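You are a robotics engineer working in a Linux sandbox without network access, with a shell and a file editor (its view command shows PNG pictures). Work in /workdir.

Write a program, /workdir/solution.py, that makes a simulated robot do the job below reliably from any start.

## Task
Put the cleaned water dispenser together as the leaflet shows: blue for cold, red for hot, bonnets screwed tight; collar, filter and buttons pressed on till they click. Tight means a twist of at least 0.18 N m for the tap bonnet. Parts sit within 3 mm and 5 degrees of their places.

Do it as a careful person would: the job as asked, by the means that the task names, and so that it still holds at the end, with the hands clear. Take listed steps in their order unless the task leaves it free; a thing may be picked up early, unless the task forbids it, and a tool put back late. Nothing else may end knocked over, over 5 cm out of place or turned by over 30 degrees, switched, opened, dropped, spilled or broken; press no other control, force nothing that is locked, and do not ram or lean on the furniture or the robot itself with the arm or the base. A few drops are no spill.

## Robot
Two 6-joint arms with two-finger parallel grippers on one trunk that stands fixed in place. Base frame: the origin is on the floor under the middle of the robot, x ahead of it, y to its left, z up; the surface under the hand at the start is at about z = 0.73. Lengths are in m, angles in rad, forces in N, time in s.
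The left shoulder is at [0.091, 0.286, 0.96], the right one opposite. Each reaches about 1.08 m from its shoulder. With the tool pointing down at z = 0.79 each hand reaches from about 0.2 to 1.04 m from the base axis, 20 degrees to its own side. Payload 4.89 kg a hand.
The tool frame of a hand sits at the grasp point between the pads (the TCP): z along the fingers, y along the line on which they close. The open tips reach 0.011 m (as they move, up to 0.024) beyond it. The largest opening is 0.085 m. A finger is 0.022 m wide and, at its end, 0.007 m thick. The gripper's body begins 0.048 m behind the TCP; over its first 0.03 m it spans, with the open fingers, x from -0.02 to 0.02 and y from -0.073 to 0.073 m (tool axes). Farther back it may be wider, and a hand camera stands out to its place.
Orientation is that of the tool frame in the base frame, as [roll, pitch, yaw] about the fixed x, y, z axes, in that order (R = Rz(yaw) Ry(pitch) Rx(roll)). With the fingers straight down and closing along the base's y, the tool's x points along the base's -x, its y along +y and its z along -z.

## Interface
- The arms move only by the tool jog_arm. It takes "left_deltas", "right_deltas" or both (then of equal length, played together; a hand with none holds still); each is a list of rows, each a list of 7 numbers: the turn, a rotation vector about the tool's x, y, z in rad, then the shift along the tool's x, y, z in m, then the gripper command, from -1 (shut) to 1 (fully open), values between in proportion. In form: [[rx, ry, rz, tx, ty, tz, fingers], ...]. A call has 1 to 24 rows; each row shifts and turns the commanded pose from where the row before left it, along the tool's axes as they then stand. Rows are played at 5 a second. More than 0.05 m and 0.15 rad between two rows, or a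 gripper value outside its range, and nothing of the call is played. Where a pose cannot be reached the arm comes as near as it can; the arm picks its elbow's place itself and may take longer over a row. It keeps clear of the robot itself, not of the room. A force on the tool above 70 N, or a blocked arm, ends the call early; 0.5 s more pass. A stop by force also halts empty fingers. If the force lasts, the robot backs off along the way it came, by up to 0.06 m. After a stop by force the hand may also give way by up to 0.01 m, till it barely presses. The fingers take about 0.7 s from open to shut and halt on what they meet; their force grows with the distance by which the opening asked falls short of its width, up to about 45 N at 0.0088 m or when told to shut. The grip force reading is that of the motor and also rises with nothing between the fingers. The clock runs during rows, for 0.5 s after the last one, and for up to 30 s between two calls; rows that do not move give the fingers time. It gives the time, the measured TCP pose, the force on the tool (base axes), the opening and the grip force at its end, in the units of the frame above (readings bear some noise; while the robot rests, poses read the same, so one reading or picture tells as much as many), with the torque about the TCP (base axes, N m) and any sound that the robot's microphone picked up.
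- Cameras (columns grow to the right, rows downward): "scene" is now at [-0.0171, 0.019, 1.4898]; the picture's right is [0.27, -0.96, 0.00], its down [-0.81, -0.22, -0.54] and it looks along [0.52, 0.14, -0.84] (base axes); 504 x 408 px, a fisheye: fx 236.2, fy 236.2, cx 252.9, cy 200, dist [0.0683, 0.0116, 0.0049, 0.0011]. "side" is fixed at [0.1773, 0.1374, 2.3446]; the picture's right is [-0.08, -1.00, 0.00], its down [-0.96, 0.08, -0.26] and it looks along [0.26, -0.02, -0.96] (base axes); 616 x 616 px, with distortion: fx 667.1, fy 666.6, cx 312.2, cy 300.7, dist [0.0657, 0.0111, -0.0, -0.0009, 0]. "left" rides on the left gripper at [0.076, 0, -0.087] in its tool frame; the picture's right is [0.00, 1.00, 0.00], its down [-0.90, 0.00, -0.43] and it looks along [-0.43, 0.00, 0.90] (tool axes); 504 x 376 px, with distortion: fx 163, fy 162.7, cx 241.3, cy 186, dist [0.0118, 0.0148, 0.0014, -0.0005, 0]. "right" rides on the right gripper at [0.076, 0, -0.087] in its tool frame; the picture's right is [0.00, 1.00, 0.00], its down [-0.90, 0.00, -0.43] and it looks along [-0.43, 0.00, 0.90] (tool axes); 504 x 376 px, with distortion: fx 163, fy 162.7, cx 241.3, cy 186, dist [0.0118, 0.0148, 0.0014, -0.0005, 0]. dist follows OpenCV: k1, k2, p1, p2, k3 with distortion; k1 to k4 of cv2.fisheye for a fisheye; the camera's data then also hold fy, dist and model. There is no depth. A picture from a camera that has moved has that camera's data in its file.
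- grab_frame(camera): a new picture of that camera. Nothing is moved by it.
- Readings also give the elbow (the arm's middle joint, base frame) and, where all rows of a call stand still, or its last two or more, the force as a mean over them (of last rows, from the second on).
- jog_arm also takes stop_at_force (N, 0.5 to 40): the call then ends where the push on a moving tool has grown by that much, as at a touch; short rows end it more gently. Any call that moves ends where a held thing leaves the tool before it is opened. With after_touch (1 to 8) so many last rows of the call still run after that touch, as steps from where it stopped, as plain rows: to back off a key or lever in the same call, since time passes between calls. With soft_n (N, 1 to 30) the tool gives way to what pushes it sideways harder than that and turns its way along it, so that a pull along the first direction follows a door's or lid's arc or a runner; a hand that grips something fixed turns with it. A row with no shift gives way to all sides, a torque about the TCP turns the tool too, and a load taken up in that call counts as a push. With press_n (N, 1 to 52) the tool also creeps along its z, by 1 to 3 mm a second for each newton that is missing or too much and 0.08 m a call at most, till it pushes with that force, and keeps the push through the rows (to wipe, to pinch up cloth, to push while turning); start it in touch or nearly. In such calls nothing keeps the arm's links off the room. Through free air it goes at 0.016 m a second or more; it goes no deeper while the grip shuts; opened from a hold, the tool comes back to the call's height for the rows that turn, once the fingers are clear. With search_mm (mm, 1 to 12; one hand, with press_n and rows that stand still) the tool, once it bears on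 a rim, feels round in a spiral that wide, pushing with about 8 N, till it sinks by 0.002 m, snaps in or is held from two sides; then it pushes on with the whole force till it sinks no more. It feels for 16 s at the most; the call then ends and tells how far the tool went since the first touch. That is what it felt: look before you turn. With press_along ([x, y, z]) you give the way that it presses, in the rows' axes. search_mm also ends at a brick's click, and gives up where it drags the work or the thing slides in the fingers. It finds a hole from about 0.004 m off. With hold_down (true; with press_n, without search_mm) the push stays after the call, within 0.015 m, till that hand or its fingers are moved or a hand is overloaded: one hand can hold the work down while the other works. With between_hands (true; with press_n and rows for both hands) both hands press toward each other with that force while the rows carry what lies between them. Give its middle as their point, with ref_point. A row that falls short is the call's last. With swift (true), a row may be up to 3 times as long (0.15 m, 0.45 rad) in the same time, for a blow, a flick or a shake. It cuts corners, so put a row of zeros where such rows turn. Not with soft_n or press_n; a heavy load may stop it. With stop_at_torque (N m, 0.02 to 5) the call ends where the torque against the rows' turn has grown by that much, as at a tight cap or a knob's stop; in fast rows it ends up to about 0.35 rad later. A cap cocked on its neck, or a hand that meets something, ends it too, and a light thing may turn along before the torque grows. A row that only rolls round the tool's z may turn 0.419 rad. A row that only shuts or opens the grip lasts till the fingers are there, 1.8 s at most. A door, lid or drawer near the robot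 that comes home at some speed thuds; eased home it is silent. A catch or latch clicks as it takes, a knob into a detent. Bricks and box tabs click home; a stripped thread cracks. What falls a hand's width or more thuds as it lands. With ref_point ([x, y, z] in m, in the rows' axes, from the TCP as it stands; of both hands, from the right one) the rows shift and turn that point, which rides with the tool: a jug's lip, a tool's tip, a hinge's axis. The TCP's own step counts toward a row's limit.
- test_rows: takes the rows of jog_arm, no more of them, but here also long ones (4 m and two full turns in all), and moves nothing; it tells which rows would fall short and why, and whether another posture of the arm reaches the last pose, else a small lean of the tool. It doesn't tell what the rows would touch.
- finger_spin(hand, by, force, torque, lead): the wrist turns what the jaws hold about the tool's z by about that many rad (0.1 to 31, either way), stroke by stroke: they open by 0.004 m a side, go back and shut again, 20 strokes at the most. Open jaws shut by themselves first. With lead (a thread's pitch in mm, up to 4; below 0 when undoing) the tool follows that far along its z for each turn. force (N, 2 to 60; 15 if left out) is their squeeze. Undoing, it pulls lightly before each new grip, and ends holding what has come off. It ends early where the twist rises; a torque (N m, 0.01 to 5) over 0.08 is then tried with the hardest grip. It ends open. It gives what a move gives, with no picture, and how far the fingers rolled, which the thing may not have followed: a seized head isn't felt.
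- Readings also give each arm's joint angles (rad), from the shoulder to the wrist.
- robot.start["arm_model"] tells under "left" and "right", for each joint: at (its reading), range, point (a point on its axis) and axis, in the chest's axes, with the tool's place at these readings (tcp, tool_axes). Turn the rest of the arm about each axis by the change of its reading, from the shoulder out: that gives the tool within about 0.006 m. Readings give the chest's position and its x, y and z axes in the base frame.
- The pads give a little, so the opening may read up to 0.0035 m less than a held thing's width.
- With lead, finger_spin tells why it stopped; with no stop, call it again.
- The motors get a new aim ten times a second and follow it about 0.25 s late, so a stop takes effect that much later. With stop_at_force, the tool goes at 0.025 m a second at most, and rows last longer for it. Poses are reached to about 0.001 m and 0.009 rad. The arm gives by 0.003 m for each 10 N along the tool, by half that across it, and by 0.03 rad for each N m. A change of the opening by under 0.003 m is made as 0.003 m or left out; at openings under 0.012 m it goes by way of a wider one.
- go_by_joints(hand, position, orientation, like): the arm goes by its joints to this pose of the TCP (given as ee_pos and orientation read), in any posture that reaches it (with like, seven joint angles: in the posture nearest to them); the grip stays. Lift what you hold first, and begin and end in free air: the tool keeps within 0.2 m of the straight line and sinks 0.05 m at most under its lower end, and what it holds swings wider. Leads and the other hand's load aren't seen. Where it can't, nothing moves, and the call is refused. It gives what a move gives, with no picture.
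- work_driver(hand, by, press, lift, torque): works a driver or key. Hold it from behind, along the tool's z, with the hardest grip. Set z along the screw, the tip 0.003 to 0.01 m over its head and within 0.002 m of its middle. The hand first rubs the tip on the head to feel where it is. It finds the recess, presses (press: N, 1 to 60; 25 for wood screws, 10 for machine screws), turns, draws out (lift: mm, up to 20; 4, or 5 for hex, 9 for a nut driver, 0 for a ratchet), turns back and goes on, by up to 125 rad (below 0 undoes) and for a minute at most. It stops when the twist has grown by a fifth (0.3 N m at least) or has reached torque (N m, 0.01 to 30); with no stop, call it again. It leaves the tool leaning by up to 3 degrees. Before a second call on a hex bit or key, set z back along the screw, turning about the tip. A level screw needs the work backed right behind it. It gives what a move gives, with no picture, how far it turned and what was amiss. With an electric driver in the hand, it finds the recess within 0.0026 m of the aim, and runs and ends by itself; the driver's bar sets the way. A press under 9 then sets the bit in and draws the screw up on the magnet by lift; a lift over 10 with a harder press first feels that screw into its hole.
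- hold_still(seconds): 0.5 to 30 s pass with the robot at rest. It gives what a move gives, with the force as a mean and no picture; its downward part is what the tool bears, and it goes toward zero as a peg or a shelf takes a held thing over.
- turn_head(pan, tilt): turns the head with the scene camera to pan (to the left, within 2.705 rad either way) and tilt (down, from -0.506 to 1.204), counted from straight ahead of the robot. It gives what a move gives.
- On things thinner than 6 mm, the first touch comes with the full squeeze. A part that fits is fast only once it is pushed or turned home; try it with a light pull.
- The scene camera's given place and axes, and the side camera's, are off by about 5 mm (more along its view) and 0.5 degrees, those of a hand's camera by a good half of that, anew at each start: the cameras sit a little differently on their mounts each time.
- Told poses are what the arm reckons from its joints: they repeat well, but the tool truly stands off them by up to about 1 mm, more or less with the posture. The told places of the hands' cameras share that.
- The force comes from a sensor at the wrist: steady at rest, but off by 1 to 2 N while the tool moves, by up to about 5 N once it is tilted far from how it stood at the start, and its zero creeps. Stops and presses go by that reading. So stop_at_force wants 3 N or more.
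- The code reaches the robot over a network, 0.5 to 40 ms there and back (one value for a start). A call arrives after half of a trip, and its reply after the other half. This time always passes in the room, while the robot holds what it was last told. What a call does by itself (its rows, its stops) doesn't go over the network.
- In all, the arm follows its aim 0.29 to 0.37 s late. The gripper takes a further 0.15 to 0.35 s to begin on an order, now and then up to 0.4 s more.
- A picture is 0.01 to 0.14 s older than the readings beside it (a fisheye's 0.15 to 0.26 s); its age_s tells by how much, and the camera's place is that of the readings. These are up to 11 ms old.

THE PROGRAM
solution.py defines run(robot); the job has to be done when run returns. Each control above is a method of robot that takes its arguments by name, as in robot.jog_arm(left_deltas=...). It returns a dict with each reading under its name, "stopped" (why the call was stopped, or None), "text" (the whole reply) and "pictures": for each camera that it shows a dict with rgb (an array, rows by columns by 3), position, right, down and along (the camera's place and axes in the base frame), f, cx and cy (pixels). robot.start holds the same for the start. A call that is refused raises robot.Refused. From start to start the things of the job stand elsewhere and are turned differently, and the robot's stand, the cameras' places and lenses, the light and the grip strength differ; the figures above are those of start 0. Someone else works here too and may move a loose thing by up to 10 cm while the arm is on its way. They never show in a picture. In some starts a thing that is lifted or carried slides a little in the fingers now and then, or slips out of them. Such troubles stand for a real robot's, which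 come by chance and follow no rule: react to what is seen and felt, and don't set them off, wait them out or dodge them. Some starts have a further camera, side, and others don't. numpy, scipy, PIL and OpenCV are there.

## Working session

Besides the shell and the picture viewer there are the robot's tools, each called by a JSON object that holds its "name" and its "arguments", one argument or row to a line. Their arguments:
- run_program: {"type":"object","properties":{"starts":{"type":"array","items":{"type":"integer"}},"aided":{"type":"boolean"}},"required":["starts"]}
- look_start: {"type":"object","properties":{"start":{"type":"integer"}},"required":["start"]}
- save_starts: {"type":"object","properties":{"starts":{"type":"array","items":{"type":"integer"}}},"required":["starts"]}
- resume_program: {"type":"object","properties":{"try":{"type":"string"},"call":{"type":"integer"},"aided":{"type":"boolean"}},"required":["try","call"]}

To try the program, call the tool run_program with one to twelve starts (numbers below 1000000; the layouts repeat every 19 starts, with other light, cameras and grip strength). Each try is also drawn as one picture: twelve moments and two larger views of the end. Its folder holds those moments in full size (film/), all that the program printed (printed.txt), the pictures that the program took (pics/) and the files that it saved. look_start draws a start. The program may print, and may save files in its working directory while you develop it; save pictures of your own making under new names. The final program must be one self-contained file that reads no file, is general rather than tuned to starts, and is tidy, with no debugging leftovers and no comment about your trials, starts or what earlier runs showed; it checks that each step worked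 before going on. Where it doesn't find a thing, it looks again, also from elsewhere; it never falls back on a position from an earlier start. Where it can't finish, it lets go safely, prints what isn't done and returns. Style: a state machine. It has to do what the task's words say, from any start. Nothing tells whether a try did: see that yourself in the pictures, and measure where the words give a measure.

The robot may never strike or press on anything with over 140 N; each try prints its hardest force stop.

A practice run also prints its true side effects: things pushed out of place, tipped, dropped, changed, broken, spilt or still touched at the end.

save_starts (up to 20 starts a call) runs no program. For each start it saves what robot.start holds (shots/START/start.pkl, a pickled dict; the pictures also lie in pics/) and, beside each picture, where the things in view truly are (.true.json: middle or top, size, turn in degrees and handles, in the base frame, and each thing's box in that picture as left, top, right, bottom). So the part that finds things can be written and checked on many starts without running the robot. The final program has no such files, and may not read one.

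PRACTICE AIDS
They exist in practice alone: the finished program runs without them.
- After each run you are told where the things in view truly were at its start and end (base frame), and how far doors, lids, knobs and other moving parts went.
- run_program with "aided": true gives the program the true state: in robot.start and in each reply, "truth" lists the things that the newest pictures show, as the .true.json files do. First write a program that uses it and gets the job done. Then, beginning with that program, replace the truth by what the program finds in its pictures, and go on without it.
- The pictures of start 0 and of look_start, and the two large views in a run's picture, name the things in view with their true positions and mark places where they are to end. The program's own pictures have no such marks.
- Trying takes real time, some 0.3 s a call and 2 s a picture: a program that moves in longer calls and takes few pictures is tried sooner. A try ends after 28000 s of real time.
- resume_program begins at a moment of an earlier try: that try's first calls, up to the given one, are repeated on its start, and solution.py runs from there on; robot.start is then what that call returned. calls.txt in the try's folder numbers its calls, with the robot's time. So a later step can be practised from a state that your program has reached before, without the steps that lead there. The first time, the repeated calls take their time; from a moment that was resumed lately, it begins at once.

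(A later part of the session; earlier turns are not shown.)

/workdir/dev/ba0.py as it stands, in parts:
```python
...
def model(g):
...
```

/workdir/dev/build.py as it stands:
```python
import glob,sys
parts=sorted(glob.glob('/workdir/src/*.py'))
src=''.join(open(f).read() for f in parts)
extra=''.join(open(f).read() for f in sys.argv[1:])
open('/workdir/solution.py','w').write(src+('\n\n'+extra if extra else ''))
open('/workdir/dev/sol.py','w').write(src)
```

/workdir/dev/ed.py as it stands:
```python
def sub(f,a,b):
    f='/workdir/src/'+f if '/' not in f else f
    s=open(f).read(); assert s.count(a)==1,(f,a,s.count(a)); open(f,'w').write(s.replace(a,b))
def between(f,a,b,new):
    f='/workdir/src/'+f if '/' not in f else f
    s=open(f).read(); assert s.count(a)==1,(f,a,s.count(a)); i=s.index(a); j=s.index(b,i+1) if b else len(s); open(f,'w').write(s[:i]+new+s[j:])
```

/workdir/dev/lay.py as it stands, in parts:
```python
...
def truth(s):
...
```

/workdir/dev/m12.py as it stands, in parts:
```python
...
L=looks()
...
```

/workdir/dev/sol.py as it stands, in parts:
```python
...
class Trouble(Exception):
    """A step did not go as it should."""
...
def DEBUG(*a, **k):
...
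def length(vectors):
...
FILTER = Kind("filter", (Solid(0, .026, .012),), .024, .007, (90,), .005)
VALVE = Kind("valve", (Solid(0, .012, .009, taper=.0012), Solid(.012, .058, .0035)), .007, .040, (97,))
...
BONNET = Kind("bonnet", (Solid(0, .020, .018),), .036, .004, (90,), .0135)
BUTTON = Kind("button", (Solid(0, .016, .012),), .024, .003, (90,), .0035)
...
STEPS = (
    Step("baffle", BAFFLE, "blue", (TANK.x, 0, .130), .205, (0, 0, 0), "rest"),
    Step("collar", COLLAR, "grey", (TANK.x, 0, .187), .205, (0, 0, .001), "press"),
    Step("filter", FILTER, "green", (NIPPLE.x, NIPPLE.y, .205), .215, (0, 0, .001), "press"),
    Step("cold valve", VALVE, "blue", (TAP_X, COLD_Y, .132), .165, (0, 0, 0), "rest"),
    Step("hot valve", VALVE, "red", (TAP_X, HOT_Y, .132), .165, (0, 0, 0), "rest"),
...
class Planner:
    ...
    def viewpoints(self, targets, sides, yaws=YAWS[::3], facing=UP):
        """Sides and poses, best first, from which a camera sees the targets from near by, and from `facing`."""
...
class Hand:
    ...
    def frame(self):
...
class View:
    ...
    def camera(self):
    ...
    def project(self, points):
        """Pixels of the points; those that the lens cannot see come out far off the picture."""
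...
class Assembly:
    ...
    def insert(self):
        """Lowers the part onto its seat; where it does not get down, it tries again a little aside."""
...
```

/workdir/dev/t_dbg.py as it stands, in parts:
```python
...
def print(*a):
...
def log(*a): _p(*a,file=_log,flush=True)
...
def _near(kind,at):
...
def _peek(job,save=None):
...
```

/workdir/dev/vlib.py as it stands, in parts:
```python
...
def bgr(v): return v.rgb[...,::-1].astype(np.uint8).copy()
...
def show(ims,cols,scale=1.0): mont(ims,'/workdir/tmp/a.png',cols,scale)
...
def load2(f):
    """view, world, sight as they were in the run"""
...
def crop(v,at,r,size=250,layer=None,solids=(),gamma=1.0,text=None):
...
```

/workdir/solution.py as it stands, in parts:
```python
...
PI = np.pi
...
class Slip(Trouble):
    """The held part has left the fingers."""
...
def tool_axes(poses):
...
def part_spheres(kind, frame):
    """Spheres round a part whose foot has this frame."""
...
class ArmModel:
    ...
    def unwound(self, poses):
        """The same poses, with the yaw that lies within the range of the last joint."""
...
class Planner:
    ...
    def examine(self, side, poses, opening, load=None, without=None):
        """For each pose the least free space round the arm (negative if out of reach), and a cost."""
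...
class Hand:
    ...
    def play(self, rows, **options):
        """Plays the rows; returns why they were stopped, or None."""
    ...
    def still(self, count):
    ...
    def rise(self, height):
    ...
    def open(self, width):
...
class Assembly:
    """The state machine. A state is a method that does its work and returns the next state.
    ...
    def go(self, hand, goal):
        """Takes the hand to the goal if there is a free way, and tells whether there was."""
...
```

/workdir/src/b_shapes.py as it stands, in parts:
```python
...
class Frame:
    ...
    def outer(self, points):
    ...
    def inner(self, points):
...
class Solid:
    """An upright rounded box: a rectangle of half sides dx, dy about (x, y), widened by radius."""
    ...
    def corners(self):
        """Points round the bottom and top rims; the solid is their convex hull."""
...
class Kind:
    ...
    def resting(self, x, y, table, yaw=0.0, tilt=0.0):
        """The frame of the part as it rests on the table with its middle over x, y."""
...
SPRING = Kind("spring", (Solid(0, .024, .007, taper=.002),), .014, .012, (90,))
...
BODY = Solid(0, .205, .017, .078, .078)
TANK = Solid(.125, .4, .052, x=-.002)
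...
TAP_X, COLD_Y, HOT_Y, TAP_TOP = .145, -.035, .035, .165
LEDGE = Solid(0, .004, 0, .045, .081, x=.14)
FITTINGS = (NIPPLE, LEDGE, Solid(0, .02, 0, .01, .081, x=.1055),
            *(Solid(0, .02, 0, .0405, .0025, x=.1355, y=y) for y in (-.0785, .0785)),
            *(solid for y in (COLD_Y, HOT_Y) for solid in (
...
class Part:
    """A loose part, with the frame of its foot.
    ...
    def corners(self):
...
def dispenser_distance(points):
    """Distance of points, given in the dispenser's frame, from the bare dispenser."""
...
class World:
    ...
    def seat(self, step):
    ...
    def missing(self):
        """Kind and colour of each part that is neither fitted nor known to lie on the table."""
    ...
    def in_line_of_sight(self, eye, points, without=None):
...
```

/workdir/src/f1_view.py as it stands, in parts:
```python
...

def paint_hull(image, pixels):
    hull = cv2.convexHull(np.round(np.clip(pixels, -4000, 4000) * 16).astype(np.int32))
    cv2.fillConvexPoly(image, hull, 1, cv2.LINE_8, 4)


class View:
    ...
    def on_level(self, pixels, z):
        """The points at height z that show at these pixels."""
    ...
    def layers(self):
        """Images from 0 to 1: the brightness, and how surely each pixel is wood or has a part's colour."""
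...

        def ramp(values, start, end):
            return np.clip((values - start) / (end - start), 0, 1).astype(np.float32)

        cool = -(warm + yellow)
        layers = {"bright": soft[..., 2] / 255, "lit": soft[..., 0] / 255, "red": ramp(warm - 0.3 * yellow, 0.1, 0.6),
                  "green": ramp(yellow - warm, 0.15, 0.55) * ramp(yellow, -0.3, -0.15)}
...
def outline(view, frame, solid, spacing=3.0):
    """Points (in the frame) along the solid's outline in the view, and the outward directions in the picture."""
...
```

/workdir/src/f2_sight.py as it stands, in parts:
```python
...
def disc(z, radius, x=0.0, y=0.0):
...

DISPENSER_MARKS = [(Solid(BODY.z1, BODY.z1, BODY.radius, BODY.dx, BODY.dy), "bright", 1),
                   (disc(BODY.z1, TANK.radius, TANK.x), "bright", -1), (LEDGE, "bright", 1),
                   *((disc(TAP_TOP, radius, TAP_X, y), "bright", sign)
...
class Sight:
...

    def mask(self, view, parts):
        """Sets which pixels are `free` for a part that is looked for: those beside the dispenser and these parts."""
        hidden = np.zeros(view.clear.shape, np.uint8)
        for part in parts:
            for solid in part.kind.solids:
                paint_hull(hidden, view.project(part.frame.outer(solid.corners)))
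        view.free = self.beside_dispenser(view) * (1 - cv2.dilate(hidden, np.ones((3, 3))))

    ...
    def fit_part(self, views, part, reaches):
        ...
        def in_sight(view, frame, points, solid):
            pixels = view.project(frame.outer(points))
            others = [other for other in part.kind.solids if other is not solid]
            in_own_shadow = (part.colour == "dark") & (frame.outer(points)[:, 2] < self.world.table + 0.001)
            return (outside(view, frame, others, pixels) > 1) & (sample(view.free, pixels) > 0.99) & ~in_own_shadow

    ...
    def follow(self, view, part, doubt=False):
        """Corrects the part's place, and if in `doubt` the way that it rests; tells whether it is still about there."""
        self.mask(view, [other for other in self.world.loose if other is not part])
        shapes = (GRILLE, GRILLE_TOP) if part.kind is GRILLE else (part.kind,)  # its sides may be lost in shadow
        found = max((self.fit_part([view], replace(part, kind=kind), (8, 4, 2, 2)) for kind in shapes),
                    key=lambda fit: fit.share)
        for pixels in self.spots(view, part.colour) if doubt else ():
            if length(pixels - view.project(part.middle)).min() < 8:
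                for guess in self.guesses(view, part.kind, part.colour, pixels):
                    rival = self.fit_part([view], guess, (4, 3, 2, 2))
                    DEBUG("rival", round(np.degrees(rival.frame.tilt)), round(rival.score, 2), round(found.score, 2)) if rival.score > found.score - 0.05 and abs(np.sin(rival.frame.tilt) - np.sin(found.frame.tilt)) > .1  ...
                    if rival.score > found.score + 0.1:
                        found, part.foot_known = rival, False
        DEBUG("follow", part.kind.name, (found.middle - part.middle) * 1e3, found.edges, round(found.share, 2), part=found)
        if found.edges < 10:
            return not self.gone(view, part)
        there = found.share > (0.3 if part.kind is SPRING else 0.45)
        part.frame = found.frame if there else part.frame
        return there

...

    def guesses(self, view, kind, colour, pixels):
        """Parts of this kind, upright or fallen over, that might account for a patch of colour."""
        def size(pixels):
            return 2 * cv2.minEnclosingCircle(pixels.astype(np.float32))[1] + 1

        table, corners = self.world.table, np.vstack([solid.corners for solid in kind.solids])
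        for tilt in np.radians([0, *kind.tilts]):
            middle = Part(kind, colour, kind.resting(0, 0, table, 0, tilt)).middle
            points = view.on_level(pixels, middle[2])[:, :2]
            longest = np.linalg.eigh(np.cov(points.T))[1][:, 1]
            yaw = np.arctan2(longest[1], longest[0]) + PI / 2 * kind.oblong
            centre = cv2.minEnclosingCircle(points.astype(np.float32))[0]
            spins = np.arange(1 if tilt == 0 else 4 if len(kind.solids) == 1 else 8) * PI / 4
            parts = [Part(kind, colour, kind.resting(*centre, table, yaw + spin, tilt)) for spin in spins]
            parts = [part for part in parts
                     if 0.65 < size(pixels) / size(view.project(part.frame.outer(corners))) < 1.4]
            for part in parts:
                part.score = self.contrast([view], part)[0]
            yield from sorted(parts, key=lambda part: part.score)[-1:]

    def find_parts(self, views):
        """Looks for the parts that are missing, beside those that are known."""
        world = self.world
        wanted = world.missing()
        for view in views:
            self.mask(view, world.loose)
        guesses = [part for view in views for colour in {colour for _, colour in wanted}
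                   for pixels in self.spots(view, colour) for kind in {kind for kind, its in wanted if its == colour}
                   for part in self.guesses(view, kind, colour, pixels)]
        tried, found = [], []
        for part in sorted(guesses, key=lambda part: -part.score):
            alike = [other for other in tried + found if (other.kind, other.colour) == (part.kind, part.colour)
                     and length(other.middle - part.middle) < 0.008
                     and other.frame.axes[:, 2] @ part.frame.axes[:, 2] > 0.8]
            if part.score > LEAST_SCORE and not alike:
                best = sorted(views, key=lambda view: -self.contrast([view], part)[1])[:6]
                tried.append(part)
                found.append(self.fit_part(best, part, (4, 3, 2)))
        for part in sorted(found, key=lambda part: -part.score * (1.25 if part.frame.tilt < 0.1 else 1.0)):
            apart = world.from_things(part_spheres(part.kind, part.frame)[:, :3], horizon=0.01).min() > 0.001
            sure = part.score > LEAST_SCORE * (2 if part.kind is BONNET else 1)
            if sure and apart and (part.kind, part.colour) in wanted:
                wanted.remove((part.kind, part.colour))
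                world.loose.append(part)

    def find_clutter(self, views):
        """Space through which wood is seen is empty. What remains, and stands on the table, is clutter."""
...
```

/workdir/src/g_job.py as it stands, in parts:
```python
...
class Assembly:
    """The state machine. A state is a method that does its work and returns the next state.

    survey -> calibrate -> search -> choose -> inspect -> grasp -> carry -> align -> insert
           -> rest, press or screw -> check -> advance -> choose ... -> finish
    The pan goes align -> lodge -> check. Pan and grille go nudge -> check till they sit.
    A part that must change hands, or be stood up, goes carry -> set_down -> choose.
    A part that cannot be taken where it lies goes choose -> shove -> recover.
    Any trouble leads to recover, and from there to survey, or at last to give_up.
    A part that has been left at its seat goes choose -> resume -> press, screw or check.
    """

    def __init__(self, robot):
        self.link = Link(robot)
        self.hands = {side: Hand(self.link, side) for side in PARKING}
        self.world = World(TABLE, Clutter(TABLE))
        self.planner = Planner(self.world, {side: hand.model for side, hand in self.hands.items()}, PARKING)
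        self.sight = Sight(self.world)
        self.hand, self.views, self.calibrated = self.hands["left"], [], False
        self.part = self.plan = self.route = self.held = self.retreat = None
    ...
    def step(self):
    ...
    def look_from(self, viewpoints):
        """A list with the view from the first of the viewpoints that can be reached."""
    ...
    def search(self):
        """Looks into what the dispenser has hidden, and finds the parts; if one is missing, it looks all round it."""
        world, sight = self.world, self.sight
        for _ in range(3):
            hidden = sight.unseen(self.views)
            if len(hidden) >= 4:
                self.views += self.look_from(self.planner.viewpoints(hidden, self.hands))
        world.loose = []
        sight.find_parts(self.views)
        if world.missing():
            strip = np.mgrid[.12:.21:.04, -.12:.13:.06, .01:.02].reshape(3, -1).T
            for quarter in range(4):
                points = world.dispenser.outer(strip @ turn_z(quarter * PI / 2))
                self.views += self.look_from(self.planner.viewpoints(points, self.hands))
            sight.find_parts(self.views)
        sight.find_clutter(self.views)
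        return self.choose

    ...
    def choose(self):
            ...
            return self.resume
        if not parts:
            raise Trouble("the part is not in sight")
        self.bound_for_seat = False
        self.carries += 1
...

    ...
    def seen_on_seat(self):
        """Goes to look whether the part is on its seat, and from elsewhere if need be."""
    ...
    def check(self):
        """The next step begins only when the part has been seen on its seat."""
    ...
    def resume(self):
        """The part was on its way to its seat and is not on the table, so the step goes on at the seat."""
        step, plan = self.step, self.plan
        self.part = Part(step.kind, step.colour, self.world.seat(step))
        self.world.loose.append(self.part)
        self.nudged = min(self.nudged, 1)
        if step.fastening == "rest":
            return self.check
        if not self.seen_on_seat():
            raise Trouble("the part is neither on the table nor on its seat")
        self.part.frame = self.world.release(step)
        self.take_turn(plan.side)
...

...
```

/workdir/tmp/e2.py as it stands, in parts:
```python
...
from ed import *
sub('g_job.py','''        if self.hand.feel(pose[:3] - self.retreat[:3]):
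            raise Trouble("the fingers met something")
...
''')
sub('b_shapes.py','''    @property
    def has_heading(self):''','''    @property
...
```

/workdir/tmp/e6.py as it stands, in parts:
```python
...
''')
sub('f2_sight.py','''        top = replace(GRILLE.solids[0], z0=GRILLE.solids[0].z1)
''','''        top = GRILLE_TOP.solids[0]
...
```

```bash
cd /workdir; python dev/build.py; ls keep118; ls runs/038_start118 | grep pkl | sed -n 96,120p | tr '\n' ' '; cat > tmp/s.py <<'E'
import sys; sys.path.insert(0,'/workdir/dev')
from vlib import *
ims=[]
for f in sorted(glob.glob('/workdir/runs/038_start118/*.pkl')):
    n=os.path.basename(f)
    if n[0].isdigit() and 99<=int(n[:3])<=116:
        v,w,S=load2(f); at=np.array([0.798,0.189,0.942]); c=v.project(at)
        if 0<c[0]<504 and 0<c[1]<376: ims.append(crop(v,at,40,250,text=n[:14]+' %.2f'%length(v.camera.origin-at)))
show(ims,5)
E
python tmp/s.py
```

```text
098_held_spring.pkl
099_survey_spring.pkl
100_survey_spring.pkl
101_survey_spring.pkl
102_survey_spring.pkl
103_survey_spring.pkl
104_survey_spring.pkl
105_survey_spring.pkl
106_survey_spring.pkl
107_survey_spring.pkl
108_survey_spring.pkl
109_survey_spring.pkl
110_survey_spring.pkl
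111_search_spring.pkl
112_search_spring.pkl
113_search_spring.pkl
114_search_spring.pkl
calls.txt
world_098_recover.pk
world_114_search.pk
096_inspect_spring.pkl 097_grasp_spring.pkl 098_held_spring.pkl 099_survey_spring.pkl 100_survey_spring.pkl 101_survey_spring.pkl 102_survey_spring.pkl 103_survey_spring.pkl 104_survey_spring.pkl 105_survey_spring.pkl 106_survey_spring.pkl 107_survey_spring.pkl 108_survey_spring.pkl 109_survey_spring.pkl 110_survey_spring.pkl 111_search_spring.pkl 112_search_spring.pkl 113_search_spring.pkl 114_search_spring.pkl 115_done_spring.pkl 116_check_spring.pkl 117_check_spring.pkl 118_check_spring.pkl 119_survey_spring.pkl 120_survey_spring.pkl 
```

View /workdir/tmp/a.png

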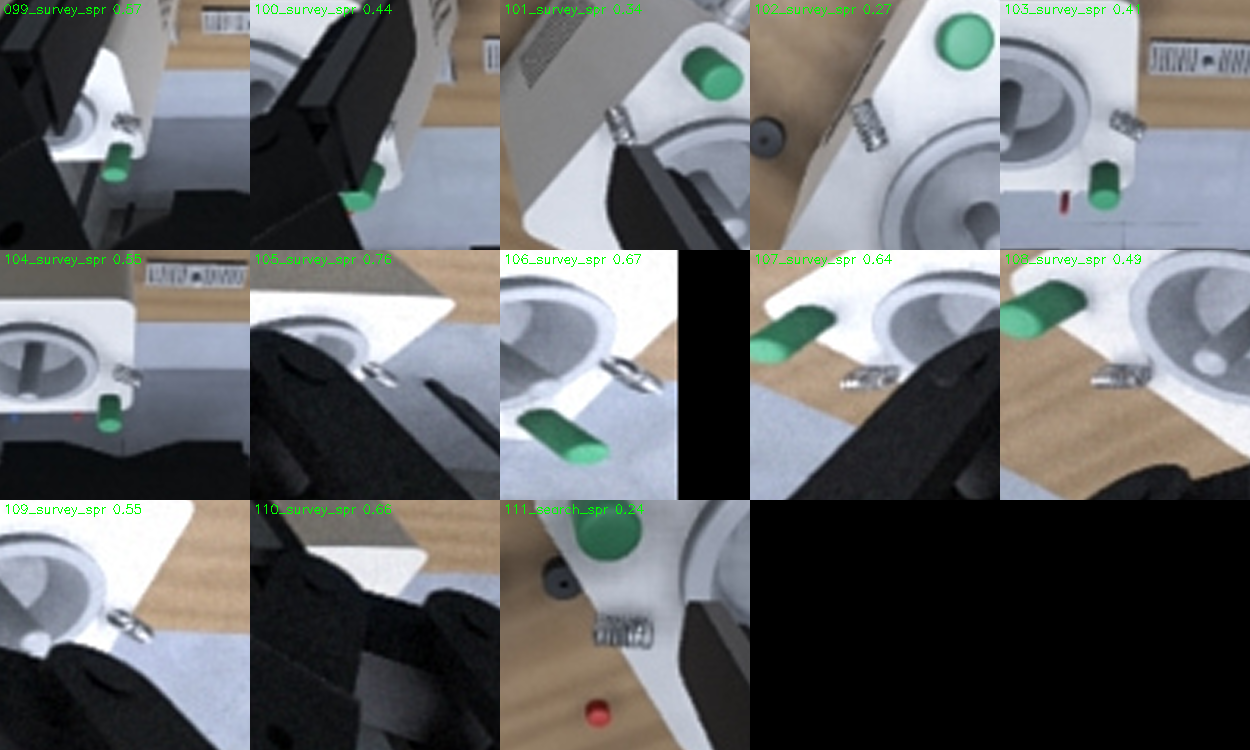

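```bash
cd /workdir; cp -r src bak/src_v10; cat > tmp/e.py <<'E'
import sys; sys.path.insert(0,'dev')
from ed import *
sub('b_shapes.py','''LEDGE = Solid(0, .004, 0, .045, .081, x=.14)
''','''LEDGE = Solid(0, .004, 0, .045, .081, x=.14)
TOP = replace(BODY, z0=BODY.z1)
''')
sub('f2_sight.py','''[(Solid(BODY.z1, BODY.z1, BODY.radius, BODY.dx, BODY.dy), "bright", 1),
                   (disc(BODY.z1, TANK.radius, TANK.x), "bright", -1), (LEDGE, "bright", 1),''','''[(TOP, "bright", 1), (disc(BODY.z1, TANK.radius, TANK.x), "bright", -1), (LEDGE, "bright", 1),''')
sub('f2_sight.py','''    def mask(self, view, parts):''','''    def against_white(self, view, level, without=None):
        """A copy of the view in which the dispenser's white face at this level stands in for the wood."""
        world, face = self.world, view.clear > 0
        points = view.on_level(np.argwhere(face)[:, ::-1], level)
        shown = np.abs(dispenser_distance(world.dispenser.inner(points))) < 1e-4
        shown[shown] = world.in_line_of_sight(view.camera.origin, points[shown], without)
        face[face] = shown
        pale = cv2.GaussianBlur(view.rgb.min(-1), (0, 0), 1.0)
        white = ramp(pale / np.median(np.r_[pale[face], 255]), 0.55, 0.9)
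        grey = (1 - white) * (1 - np.max([view.layers[colour] for colour in ("red", "green", "blue")], axis=0) ** 2)
        view = copy.copy(view)
        view.layers = dict(view.layers, wood=white, grey=grey, beside=cv2.erode(np.float32(face), np.ones((5, 5))))
        return view

    def mask(self, view, parts):''')
sub('f1_view.py','''
        def ramp(values, start, end):
            return np.clip((values - start) / (end - start), 0, 1).astype(np.float32)

        cool''','''        cool''')
sub('f1_view.py','''def paint_hull(''','''def ramp(values, start, end):
    return np.clip((values - start) / (end - start), 0, 1).astype(np.float32)


def paint_hull(''')
sub('f2_sight.py','''(frame.outer(points)[:, 2] < self.world.table + 0.001)''','''(frame.outer(points)[:, 2] < part.ground + 0.001)''')
sub('f2_sight.py','''        self.mask(view, [other for other in self.world.loose if other is not part])
''','''        if part.ground > self.world.table + LEDGE.z1 / 2:
            view = self.against_white(view, part.ground, part)
        self.mask(view, [other for other in self.world.loose if other is not part])
''')
sub('f2_sight.py','''self.guesses(view, part.kind, part.colour, pixels):''','''self.guesses(view, part.kind, part.colour, pixels, part.ground):''')
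sub('f2_sight.py','''    def guesses(self, view, kind, colour, pixels):
        """Parts of this kind, upright or fallen over, that might account for a patch of colour."""''','''    def guesses(self, view, kind, colour, pixels, level):
        """Parts of this kind, upright or fallen over on this level, that might account for a patch of colour."""''')
sub('f2_sight.py','''        table, corners = self.world.table, np.vstack([solid.corners for solid in kind.solids])
''','''        corners = np.vstack([solid.corners for solid in kind.solids])
''')
sub('f2_sight.py','kind.resting(0, 0, table, 0, tilt)','kind.resting(0, 0, level, 0, tilt)')
sub('f2_sight.py','kind.resting(*centre, table, yaw','kind.resting(*centre, level, yaw')
sub('f2_sight.py','''    def find_parts(self, views):
        """Looks for the parts that are missing, beside those that are known."""
        world = self.world
        wanted = world.missing()
''','''    def find_parts(self, views, wanted, level):
        """Looks on this level for the wanted parts, beside those that are known."""
        world = self.world
''')
sub('f2_sight.py','self.guesses(view, kind, colour, pixels)]','self.guesses(view, kind, colour, pixels, level)]')
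sub('g_job.py','''        world.loose = []
        sight.find_parts(self.views)''','''        world.loose = []
        sight.find_parts(self.views, world.missing(), world.table)''')
sub('g_job.py','''            sight.find_parts(self.views)
        sight.find_clutter(self.views)
        return self.choose
''','''            sight.find_parts(self.views, world.missing(), world.table)
        sight.find_clutter(self.views)
        return self.choose

    def search_dispenser(self):
        """A small part that has slipped may lie on the dispenser's top or on its ledge."""
        world, sight, wanted = self.world, self.sight, (self.step.kind, self.step.colour)
        for face in (TOP, LEDGE) if self.step.kind.radius < 0.02 else ():
            rim, level = world.dispenser.outer(face.corners[32:]), world.table + face.z1
            views = [view for half in (rim[:16], rim[8:24], rim[16:], np.r_[rim[24:], rim[:8]])
                     for view in self.look_from(self.planner.viewpoints(half, self.hands))]
            known = len(world.loose)
            sight.find_parts([sight.against_white(view, level) for view in views], [wanted], level)
            DEBUG("on face", face.z1, [(world.dispenser.inner(part.middle) * 1e3, round(part.score, 2), round(np.degrees(part.frame.tilt))) for part in world.loose[known:]])
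            if len(world.loose) > known:
                return self.choose
        raise Trouble("the part is not in sight")
''')
sub('g_job.py','''        if not parts:
            raise Trouble("the part is not in sight")
''','''        if not parts:
            return self.search_dispenser
''')
sub('g_job.py','''        step, plan = self.step, self.plan
        self.part = Part(step.kind, step.colour, self.world.seat(step))
''','''        step, plan = self.step, self.plan
        if not (step.kind.oblong or self.seen_on_seat()):
            return self.search_dispenser
        self.part = Part(step.kind, step.colour, self.world.seat(step))
''')
sub('g_job.py','''        if not self.seen_on_seat():
            raise Trouble("the part is neither on the table nor on its seat")
''','')
sub('g_job.py','''    A part that has been left at its seat goes choose -> resume -> press, screw or check.
''','''    A part that has been left at its seat goes choose -> resume -> press, screw or check.
    One that is neither there nor on the table goes search_dispenser -> choose.
''')
E
python tmp/e.py; python dev/build.py; cat > tmp/s.py <<'E'
import sys; sys.path.insert(0,'/workdir/dev')
from vlib import *
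ims=[]; vs=[]
for f in sorted(glob.glob('/workdir/runs/038_start118/*.pkl')):
    n=os.path.basename(f)
    if n[0].isdigit() and int(n[:3]) in(101,102,103,104,108,111,115,116,117,118):
        v,w,S=load2(f); at=np.array([0.798,0.189,0.942]); c=v.project(at)
        t=time.time(); u=S.against_white(v,.935); print(n,round(time.time()-t,2),u.layers['beside'].sum()); vs.append(u)
        im=bgr(v); outline(im,u.layers['beside'],(0,0,255)); im[...,1]=np.where(u.layers['grey']*u.layers['beside']>.4,255,im[...,1]); ims.append(im)
print(w.missing()); k=len(w.loose)
for sel in (vs,vs[:6],vs[6:],vs[1:2],vs[5:6]):
    S.find_parts(sel,[(SPRING,'grey')],.935); print([(p.middle*100,p.score,p.share,np.degrees(p.frame.tilt),np.degrees(p.frame.yaw)) for p in w.loose[k:]]); del w.loose[k:]
show(ims,4,.7)
E
python tmp/s.py
```

```text
101_survey_spring.pkl 0.11 1807.0
102_survey_spring.pkl 0.11 4780.0
103_survey_spring.pkl 0.07 1273.0
104_survey_spring.pkl 0.06 480.0
108_survey_spring.pkl 0.09 2357.0
111_search_spring.pkl 0.15 8915.0
115_done_spring.pkl 0.05 0.0
116_check_spring.pkl 0.05 0.0
117_check_spring.pkl 0.31 20403.0
118_check_spring.pkl 0.25 15797.0
[]
[(array([79.74, 19.08, 94.2 ]), np.float64(0.46059306373717085), np.float64(0.7592592592592593), np.float64(89.99999999999999), np.float64(-133.99615096296455))]
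[(array([79.67, 19.12, 94.2 ]), np.float64(0.5240485340718996), np.float64(0.8333333333333334), np.float64(89.99999999999999), np.float64(-126.15904724856601))]
[(array([79.51, 19.13, 94.2 ]), np.float64(0.2907314535076394), np.float64(0.6086956521739131), np.float64(89.99999999999999), np.float64(-69.70753128343098))]
[(array([79.51, 18.83, 94.7 ]), np.float64(0.5619411421896026), np.float64(0.8888888888888888), np.float64(0.0), np.float64(-149.73055702505494))]
[]
```

View /workdir/tmp/a.png

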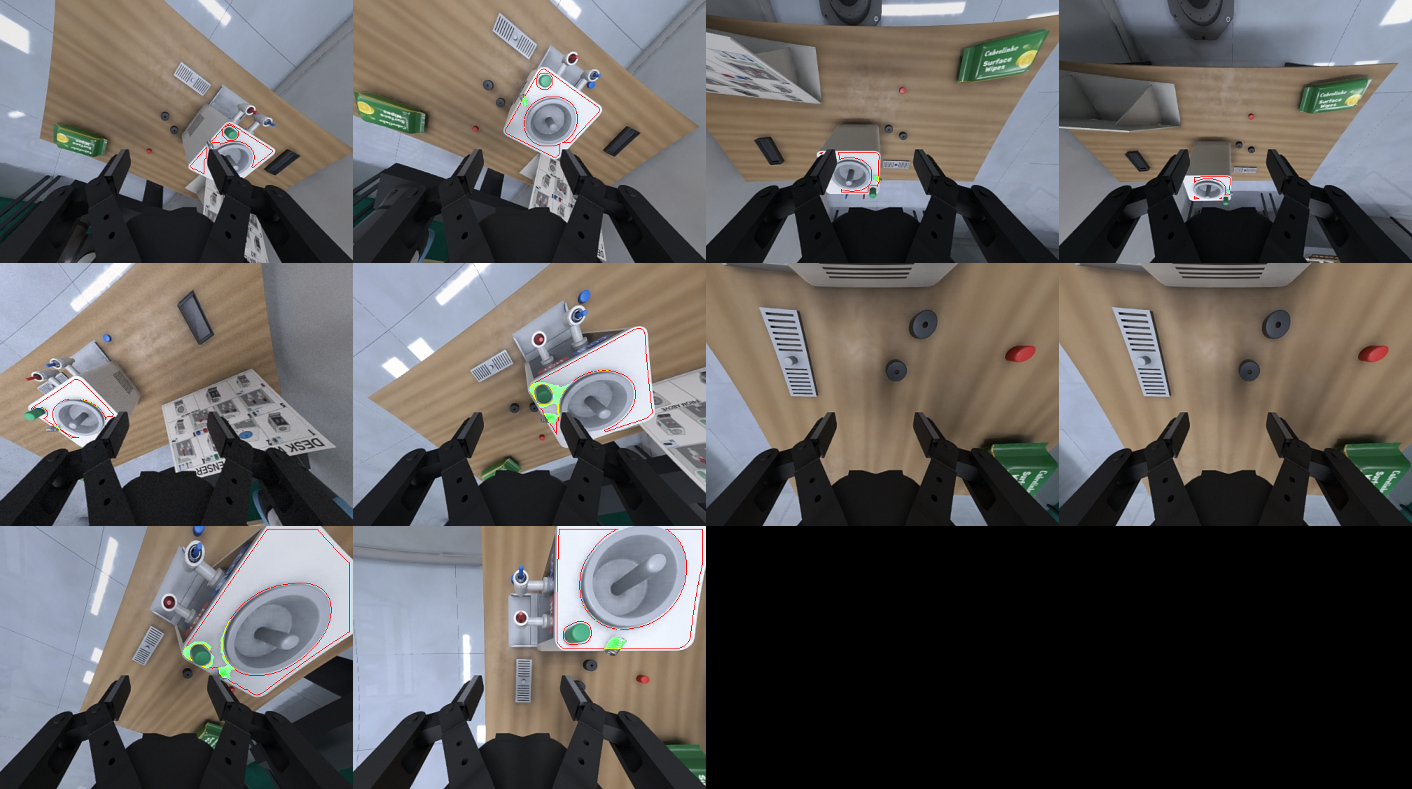

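```bash
cd /workdir; cat > tmp/e.py <<'E'
import sys; sys.path.insert(0,'dev')
from ed import *
between('f2_sight.py','''        pale = cv2.GaussianBlur(view.rgb.min(-1)''','''    def mask(''','''        pale = cv2.GaussianBlur(view.rgb.min(-1), (0, 0), 1.0) + 1
        size = int(0.025 * view.focal[0] / max(view.camera.origin[2] - level, 0.08)) | 1
        ground = cv2.morphologyEx(np.where(face, pale, 1), cv2.MORPH_CLOSE, np.ones((size, size)))
        view = copy.copy(view)
        view.layers = dict(view.layers, beside=cv2.erode(np.float32(face), np.ones((5, 5))),
                           grey=ramp(pale / ground, 0.95, 0.6), dark=ramp(pale / np.median(pale[face]), 0.6, 0.35))
        view.layers["wood"] = 1 - np.max([view.layers[step.colour] for step in STEPS], axis=0) ** 2
        return view

''')
sub('f2_sight.py','np.median(pale[face])','np.median(np.r_[pale[face], 255])')
sub('f2_sight.py','''        view.layers = dict(view.layers, beside=cv2.erode(np.float32(face), np.ones((5, 5))),
                           grey=ramp(pale / ground, 0.95, 0.6), dark=ramp(pale / np.median(np.r_[pale[face], 255]), 0.6, 0.35))''','''        view.layers = dict(view.layers, grey=ramp(pale / ground, 0.95, 0.6),
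                           dark=ramp(pale / np.median(np.r_[pale[face], 255]), 0.6, 0.35),
                           beside=cv2.erode(np.float32(face), np.ones((5, 5))))''')
E
python tmp/e.py; python dev/build.py; python tmp/s.py; cat > tmp/s2.py <<'E'
import sys; sys.path.insert(0,'/workdir/dev')
from vlib import *
# false positives on both faces, in runs where nothing lies there
for d in sorted(glob.glob('/workdir/runs/0[2-4]*')):
    fs=sorted(glob.glob(d+'/*_check_b*.pkl'))[:4]
    if not fs or not glob.glob(d+'/*_survey_*.pkl'): continue
    try: L=[load2(f) for f in fs]
    except Exception as e: continue
    v,w,S=L[-1]; w.loose=[]; w.fitted=list(STEPS[:len(w.fitted)+1])
    out=[]
    for face in (TOP,LEDGE):
        us=[S.against_white(l[0],.73+face.z1) for l in L]
        for want in [(SPRING,'grey'),(BONNET,'dark'),(BUTTON,'blue'),(BUTTON,'red'),(VALVE,'blue'),(FILTER,'green')]:
            S.find_parts(us,[want],.73+face.z1)
            out+=[(face.z1,p.kind.name,p.colour,np.round(w.dispenser.inner(p.middle)*1e3),round(float(p.score),2)) for p in w.loose]; w.loose=[]
    print(os.path.basename(d),len(fs),out,flush=True)
E
timeout 500 python tmp/s2.py
```

```text
101_survey_spring.pkl 0.15 1807.0
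102_survey_spring.pkl 0.13 4780.0
103_survey_spring.pkl 0.09 1273.0
104_survey_spring.pkl 0.08 480.0
108_survey_spring.pkl 0.13 2357.0
111_search_spring.pkl 0.26 8915.0
115_done_spring.pkl 0.08 0.0
116_check_spring.pkl 0.08 0.0
117_check_spring.pkl 0.43 20403.0
118_check_spring.pkl 0.32 15797.0
[]
[(array([79.5 , 19.17, 94.2 ]), np.float64(0.49048709591531137), np.float64(0.8333333333333334), np.float64(89.99999999999999), np.float64(-117.09898005192373))]
[(array([79.57, 19.16, 94.2 ]), np.float64(0.5765183356104814), np.float64(0.8666666666666667), np.float64(89.99999999999999), np.float64(-120.10953168453757))]
[(array([79.35, 19.08, 94.2 ]), np.float64(0.2883663805704879), np.float64(0.625), np.float64(89.99999999999999), np.float64(-68.42697267679513))]
[(array([79.52, 18.82, 94.7 ]), np.float64(0.5516878414296943), np.float64(0.9), np.float64(0.0), np.float64(-152.87240220651174))]
[(array([79.01, 19.15, 94.2 ]), np.float64(0.36361979827742014), np.float64(0.5555555555555556), np.float64(89.99999999999999), np.float64(-51.63284916977202))]
026_start152 4 []
026_start153 4 []
026_start154 4 []
026_start155 4 []
026_start156 4 []
026_start157 4 []
026_start158 4 []
026_start159 4 []
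026_start160 4 []
026_start161 4 []
026_start162 4 []
026_start163 4 []
027_start164 4 []
027_start165 4 []
027_start166 4 []
027_start167 4 []
027_start168 4 []
027_start169 4 []
027_start170 4 []
027_start171 4 []
027_start172 4 []
027_start173 4 []
027_start174 4 []
027_start175 4 []
038_start118 1 []
040_start199 4 []
040_start202 4 []
040_start203 4 []
040_start207 4 []
040_start210 4 []
045_start203 1 [(0.205, 'spring', 'grey', array([ 48.,  79., 212.]), 0.33)]
```

```bash
cd /workdir; cat > dev/t_top.py <<'E'

# ---- practice only: let parts fall on the dispenser to exercise the recovery
import os as _os
_rng=np.random.default_rng(int.from_bytes(_os.urandom(4),'little')); _dropped=set()
_carry=Assembly.carry
def carry(self):
    lab=self.step.label
    if self.step.kind.radius<.02 and self.part.kind is self.step.kind and lab not in _dropped:
        _dropped.add(lab)
        if _rng.random()<.4:
            h=self.hand; D=self.world.dispenser; top=_rng.random()<.55
            for _ in range(60):
                at=(_rng.choice([-1,1])*_rng.uniform(.05,.08),_rng.choice([-1,1])*_rng.uniform(.05,.08),.205+_rng.uniform(.015,.03)) if top else (_rng.uniform(.13,.18),_rng.uniform(-.06,.06),_rng.uniform(.02,.04))
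                p=h.pose; p[3]=_rng.uniform(-PI,PI); p[4]=_rng.uniform(-.7,.7) if top else _rng.uniform(.5,1.1)
                p[:3]=D.outer(at)-tool_axes(p)@self.held.origin; p=h.model.unwound(p)
                if self.planner.examine(h.side,p,h.width+.012,part_spheres(self.part.kind,self.held),self.part)[0][0]>.005 and self.go(h,p):
                    log('INJ drop',lab,'top' if top else 'ledge',np.array(at)*1e3); self.bound_for_seat=True; w=h.width; h.open(min(w+.012,.085)); h.play(h.still(8)); self.held=None; self.retreat=None; h.rise(.02)
                    _peek(self); t=_near(self.step.kind,D.outer(at)); log('    lies',t and D.inner(t['centre'])*1e3,t and t['tilt'])
                    raise Slip('dropped on purpose')
    return _carry(self)
Assembly.carry=carry
E
python dev/build.py dev/t_dbg.py dev/t_top.py; python -c "import ast;ast.parse(open('solution.py').read())"
```

```text
(no output)
```

{"name": "run_program", "arguments": {
  "starts": [152,154,155,160,162,168],
  "aided": true
}}

```text
start 152: the program ran to its end; ended at 3367 s after 1714 calls; force stops 0; side effects: none; picture: runs/046_start152/film.png
truly, at the start (base frame, m): tank baffle middle [0.589, 0.503, 0.756], turned -92.0 degrees; tap valve middle [0.462, -0.051, 0.759], turned -124.0 degrees; tap spring middle [0.688, 0.382, 0.742], turned 71.0 degrees; tap valve middle [0.48, 0.249, 0.759], turned 142.0 degrees; tap spring middle [0.615, 0.375, 0.742], turned 70.0 degrees; drip pan middle [0.427, 0.364, 0.742], turned -94.0 degrees; drip grille middle [0.54, -0.372, 0.741], turned 39.0 degrees; bottle collar middle [0.637, -0.22, 0.758], turned -178.0 degrees; air filter middle [0.676, -0.083, 0.743], turned -122.0 degrees; tap bonnet middle [0.784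, -0.002, 0.74], turned 23.0 degrees; tap button middle [0.673, 0.274, 0.738], turned 87.0 degrees; tap bonnet middle [0.561, -0.059, 0.74], turned -161.0 degrees; tap button middle [0.47, -0.174, 0.738], turned -146.0 degrees; desk water dispenser middle [0.57, 0.1, 0.837], turned -90.0 degrees
truly, at the end (base frame, m): tank baffle middle [0.616, 0.099, 0.886], turned -88.0 degrees; tap valve middle [0.468, 0.133, 0.891], turned -50.0 degrees; tap spring middle [0.468, 0.064, 0.888], turned 4.0 degrees; tap valve middle [0.468, 0.063, 0.891], turned 6.0 degrees; tap spring middle [0.468, 0.133, 0.888], turned 76.0 degrees; drip pan middle [0.427, 0.364, 0.742], turned -94.0 degrees; drip grille middle [0.54, -0.372, 0.741], turned 39.0 degrees; bottle collar middle [0.615, 0.099, 0.945], turned -179.0 degrees; air filter middle [0.544, 0.027, 0.948], turned -148.0 degrees; tap bonnet middle [0.468, 0.133, 0.895], turned 7.0 degrees; tap button middle [0.47, 0.149, 0.742], turned 33.0 degrees; tap bonnet middle [0.469, 0.063, 0.895], turned 166.0 degrees; tap button middle [0.47, -0.174, 0.738], turned -146.0 degrees
cold valve: dropped on purpose
hot valve: dropped on purpose
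hot valve: the part is not in sight
cold spring: dropped on purpose
cold button: it slipped out of the fingers
cold button: no way to take the part
cold button: no way to take the part
cold button: no way to take the part
cold button: no way to take the part
cold button: no way to take the part
cold button: no way to take the part
cold button: no way to take the part
cold button: no way to take the part
Not done: cold button, hot button, drip pan, grille

start 154: the program ran to its end; ended at 3134 s after 1600 calls; force stops 0; side effects: none; picture: runs/046_start154/film.png
truly, at the start (base frame, m): tank baffle middle [0.51, 0.276, 0.756], turned 11.0 degrees; tap valve middle [0.599, -0.203, 0.759], turned -41.0 degrees; tap spring middle [0.285, 0.007, 0.742], turned 79.0 degrees; tap valve middle [0.445, 0.158, 0.759], turned -127.0 degrees; tap spring middle [0.337, 0.126, 0.742], turned 90.0 degrees; drip pan middle [0.361, 0.379, 0.742], turned -180.0 degrees; drip grille middle [0.366, -0.252, 0.741], turned -97.0 degrees; bottle collar middle [0.502, -0.328, 0.758], turned -99.0 degrees; air filter middle [0.268, -0.149, 0.743], turned -13.0 degrees; tap bonnet middle [0.453, -0.154, 0.74], turned 24.0 degrees; tap button middle [0.382, 0.167, 0.738], turned 48.0 degrees; tap bonnet middle [0.355, -0.365, 0.74], turned 23.0 degrees; tap button middle [0.345, -0.134, 0.738], turned 169.0 degrees; desk water dispenser middle [0.47, 0.0, 0.837], turned -90.0 degrees; leaflet middle [0.804, 0.27, 0.863], turned -85.0 degrees
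truly, at the end (base frame, m): tank baffle middle [0.517, 0.0, 0.886], turned 10.0 degrees; tap valve middle [0.37, 0.035, 0.891], turned -45.0 degrees; tap spring middle [0.371, 0.035, 0.888], turned -3.0 degrees; tap valve middle [0.37, -0.036, 0.891], turned -163.0 degrees; tap spring middle [0.341, 0.055, 0.741], turned -177.0 degrees; drip pan middle [0.361, 0.379, 0.742], turned -180.0 degrees; drip grille middle [0.366, -0.252, 0.741], turned -97.0 degrees; bottle collar middle [0.517, 0.0, 0.945], turned -104.0 degrees; air filter middle [0.445, -0.072, 0.948], turned -14.0 degrees; tap bonnet middle [0.453, -0.154, 0.74], turned 24.0 degrees; tap button middle [0.382, 0.167, 0.738], turned 48.0 degrees; tap bonnet middle [0.355, -0.365, 0.74], turned 23.0 degrees; tap button middle [0.345, -0.134, 0.738], turned 169.0 degrees
collar: the part is no longer where it was
hot spring: dropped on purpose
hot spring: the part is not in sight
hot spring: the part is not in sight
hot spring: the part is not in sight
hot spring: the part is not in sight
hot spring: the part is not in sight
hot spring: the part is not in sight
hot spring: the part is not in sight
hot spring: the part is not in sight
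Not done: hot spring, cold bonnet, hot bonnet, cold button, hot button, drip pan, grille

start 155: the program ran to its end; ended at 2393 s after 1196 calls; force stops 0; side effects: none; picture: runs/046_start155/film.png
truly, at the start (base frame, m): tank baffle middle [0.709, -0.302, 0.756], turned 6.0 degrees; tap valve middle [0.704, -0.2, 0.759], turned -69.0 degrees; tap spring middle [0.888, -0.293, 0.742], turned 136.0 degrees; tap valve middle [0.647, -0.194, 0.759], turned 77.0 degrees; tap spring middle [0.946, -0.217, 0.742], turned -4.0 degrees; drip pan middle [0.841, -0.471, 0.742], turned 109.0 degrees; drip grille middle [0.887, 0.299, 0.741], turned -16.0 degrees; bottle collar middle [0.706, 0.318, 0.758], turned 168.0 degrees; air filter middle [0.643, 0.184, 0.743], turned -125.0 degrees; tap bonnet middle [0.905, 0.158, 0.74], turned -35.0 degrees; tap button middle [0.843, -0.237, 0.738], turned -111.0 degrees; tap bonnet middle [0.806, 0.116, 0.74], turned -97.0 degrees; tap button middle [0.86, 0.081, 0.738], turned 117.0 degrees; leaflet middle [0.472, -0.341, 0.863], turned 102.0 degrees; desk water dispenser middle [0.78, -0.05, 0.837], turned 90.0 degrees; pack of surface wipes middle [0.4, 0.43, 0.756], turned 98.0 degrees
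truly, at the end (base frame, m): tank baffle middle [0.732, -0.051, 0.886], turned 164.0 degrees; tap valve middle [0.88, -0.085, 0.891], turned 120.0 degrees; tap spring middle [0.88, -0.085, 0.888], turned 7.0 degrees; tap valve middle [0.88, -0.015, 0.891], turned -91.0 degrees; tap spring middle [0.88, -0.016, 0.888], turned -177.0 degrees; drip pan middle [0.879, -0.05, 0.746], turned -90.0 degrees; drip grille middle [0.88, -0.049, 0.76], turned 91.0 degrees; bottle collar middle [0.733, -0.05, 0.945], turned 2.0 degrees; air filter middle [0.805, 0.022, 0.948], turned 73.0 degrees; tap bonnet middle [0.88, -0.015, 0.895], turned -14.0 degrees; tap button middle [0.88, -0.085, 0.919], turned -155.0 degrees; tap bonnet middle [0.88, -0.085, 0.895], turned 52.0 degrees; tap button middle [0.88, -0.015, 0.919], turned -170.0 degrees; leaflet middle [0.472, -0.341, 0.863], turned 102.0 degrees
hot spring: dropped on purpose
cold bonnet: dropped on purpose
hot bonnet: dropped on purpose
cold button: dropped on purpose
The dispenser is put together.

start 160: the program ran to its end; ended at 2067 s after 1081 calls; force stops 0; side effects: none; picture: runs/046_start160/film.png
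truly, at the start (base frame, m): tank baffle middle [0.635, 0.306, 0.756], turned -86.0 degrees; tap valve middle [0.586, -0.057, 0.759], turned 42.0 degrees; tap valve middle [0.545, 0.361, 0.759], turned 152.0 degrees; tap spring middle [0.497, 0.271, 0.742], turned 110.0 degrees; drip pan middle [0.442, 0.49, 0.742], turned -106.0 degrees; drip grille middle [0.418, -0.148, 0.741], turned -97.0 degrees; bottle collar middle [0.75, -0.183, 0.758], turned -91.0 degrees; air filter middle [0.561, -0.263, 0.743], turned 21.0 degrees; tap bonnet middle [0.593, -0.11, 0.74], turned 174.0 degrees; tap button middle [0.446, 0.281, 0.738], turned -171.0 degrees; tap bonnet middle [0.496, -0.197, 0.74], turned -40.0 degrees; tap button middle [0.417, -0.299, 0.738], turned 22.0 degrees; desk water dispenser middle [0.57, 0.1, 0.837], turned -90.0 degrees; leaflet middle [0.853, 0.488, 0.863], turned -79.0 degrees
truly, at the end (base frame, m): tank baffle middle [0.618, 0.1, 0.886], turned -85.0 degrees; tap valve middle [0.47, 0.135, 0.891], turned 3.0 degrees; tap valve middle [0.447, 0.16, 0.747], turned 177.0 degrees; tap spring middle [0.497, 0.271, 0.742], turned 110.0 degrees; drip pan middle [0.442, 0.49, 0.742], turned -106.0 degrees; drip grille middle [0.418, -0.148, 0.741], turned -97.0 degrees; bottle collar middle [0.617, 0.1, 0.945], turned -89.0 degrees; air filter middle [0.545, 0.028, 0.948], turned 23.0 degrees; tap bonnet middle [0.593, -0.11, 0.74], turned 174.0 degrees; tap button middle [0.446, 0.281, 0.738], turned -171.0 degrees; tap bonnet middle [0.496, -0.197, 0.74], turned -40.0 degrees; tap button middle [0.417, -0.299, 0.738], turned 22.0 degrees
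hot valve: dropped on purpose
hot valve: the part is not in sight
hot valve: the part is not in sight
hot valve: the part is not in sight
hot valve: the part is not in sight
hot valve: the part is not in sight
hot valve: the part is not in sight
hot valve: the part is not in sight
hot valve: the part is not in sight
Not done: hot valve, cold spring, hot spring, cold bonnet, hot bonnet, cold button, hot button, drip pan, grille

start 162: the program ran to its end; ended at 2746 s after 1418 calls; force stops 0; side effects: none; picture: runs/046_start162/film.png
truly, at the start (base frame, m): tank baffle middle [0.594, 0.197, 0.756], turned -67.0 degrees; tap valve middle [0.805, -0.177, 0.759], turned -30.0 degrees; tap spring middle [0.319, 0.311, 0.742], turned 68.0 degrees; tap valve middle [0.545, 0.104, 0.759], turned 106.0 degrees; tap spring middle [0.735, 0.052, 0.742], turned 155.0 degrees; drip pan middle [0.444, 0.165, 0.742], turned 128.0 degrees; drip grille middle [0.408, -0.258, 0.741], turned 95.0 degrees; bottle collar middle [0.619, -0.439, 0.758], turned 19.0 degrees; air filter middle [0.639, -0.207, 0.743], turned -34.0 degrees; tap bonnet middle [0.605, -0.282, 0.74], turned 2.0 degrees; tap button middle [0.398, 0.344, 0.738], turned -149.0 degrees; tap bonnet middle [0.456, -0.407, 0.74], turned -52.0 degrees; tap button middle [0.327, -0.131, 0.738], turned 21.0 degrees; desk water dispenser middle [0.52, -0.05, 0.837], turned -90.0 degrees; leaflet middle [0.838, 0.338, 0.863], turned -81.0 degrees
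truly, at the end (base frame, m): tank baffle middle [0.566, -0.05, 0.886], turned -63.0 degrees; tap valve middle [0.42, -0.014, 0.891], turned 40.0 degrees; tap spring middle [0.417, -0.084, 0.888], turned -149.0 degrees; tap valve middle [0.418, -0.084, 0.891], turned 161.0 degrees; tap spring middle [0.42, -0.015, 0.888], turned -167.0 degrees; drip pan middle [0.42, -0.049, 0.746], turned 90.0 degrees; drip grille middle [0.421, -0.049, 0.76], turned -90.0 degrees; bottle collar middle [0.566, -0.05, 0.945], turned 17.0 degrees; air filter middle [0.494, -0.122, 0.948], turned -166.0 degrees; tap bonnet middle [0.419, -0.014, 0.895], turned -166.0 degrees; tap button middle [0.42, -0.014, 0.919], turned 38.0 degrees; tap bonnet middle [0.419, -0.084, 0.895], turned -35.0 degrees; tap button middle [0.418, -0.084, 0.919], turned -20.0 degrees
filter: dropped on purpose
cold valve: dropped on purpose
hot spring: dropped on purpose
cold bonnet: dropped on purpose
cold button: dropped on purpose
hot button: dropped on purpose
The dispenser is put together.

start 168: the program ran to its end; ended at 2044 s after 1042 calls; force stops 0; side effects: none; picture: runs/046_start168/film.png
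truly, at the start (base frame, m): tank baffle middle [0.66, 0.366, 0.756], turned 99.0 degrees; tap valve middle [0.44, 0.174, 0.759], turned 96.0 degrees; tap spring middle [0.633, 0.197, 0.742], turned 101.0 degrees; tap valve middle [0.487, -0.087, 0.759], turned -87.0 degrees; tap spring middle [0.346, 0.046, 0.742], turned 120.0 degrees; drip pan middle [0.48, 0.323, 0.742], turned 89.0 degrees; drip grille middle [0.361, -0.257, 0.741], turned -75.0 degrees; bottle collar middle [0.641, -0.148, 0.758], turned -48.0 degrees; air filter middle [0.507, -0.128, 0.743], turned -81.0 degrees; tap bonnet middle [0.491, -0.284, 0.74], turned 36.0 degrees; tap button middle [0.486, 0.434, 0.738], turned -112.0 degrees; tap bonnet middle [0.334, -0.068, 0.74], turned 156.0 degrees; tap button middle [0.432, -0.087, 0.738], turned -11.0 degrees; desk water dispenser middle [0.52, 0.05, 0.837], turned -90.0 degrees
truly, at the end (base frame, m): tank baffle middle [0.567, 0.051, 0.886], turned 96.0 degrees; tap valve middle [0.427, 0.005, 0.741], turned 41.0 degrees; tap spring middle [0.633, 0.197, 0.742], turned 101.0 degrees; tap valve middle [0.487, -0.087, 0.759], turned -87.0 degrees; tap spring middle [0.649, -0.2, 0.742], turned -148.0 degrees; drip pan middle [0.48, 0.323, 0.742], turned 89.0 degrees; drip grille middle [0.361, -0.257, 0.741], turned -75.0 degrees; bottle collar middle [0.567, 0.05, 0.945], turned -47.0 degrees; air filter middle [0.495, -0.022, 0.948], turned -45.0 degrees; tap bonnet middle [0.491, -0.284, 0.74], turned 36.0 degrees; tap button middle [0.486, 0.434, 0.738], turned -112.0 degrees; tap bonnet middle [0.334, -0.068, 0.74], turned 156.0 degrees; tap button middle [0.749, -0.148, 0.738], turned -8.0 degrees
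cold valve: dropped on purpose
cold valve: no way to take the part
cold valve: no way to take the part
cold valve: no way to take the part
cold valve: no way to take the part
cold valve: no way to take the part
cold valve: no way to take the part
cold valve: no way to take the part
cold valve: no way to take the part
Not done: cold valve, hot valve, cold spring, hot spring, cold bonnet, hot bonnet, cold button, hot button, drip pan, grille
```

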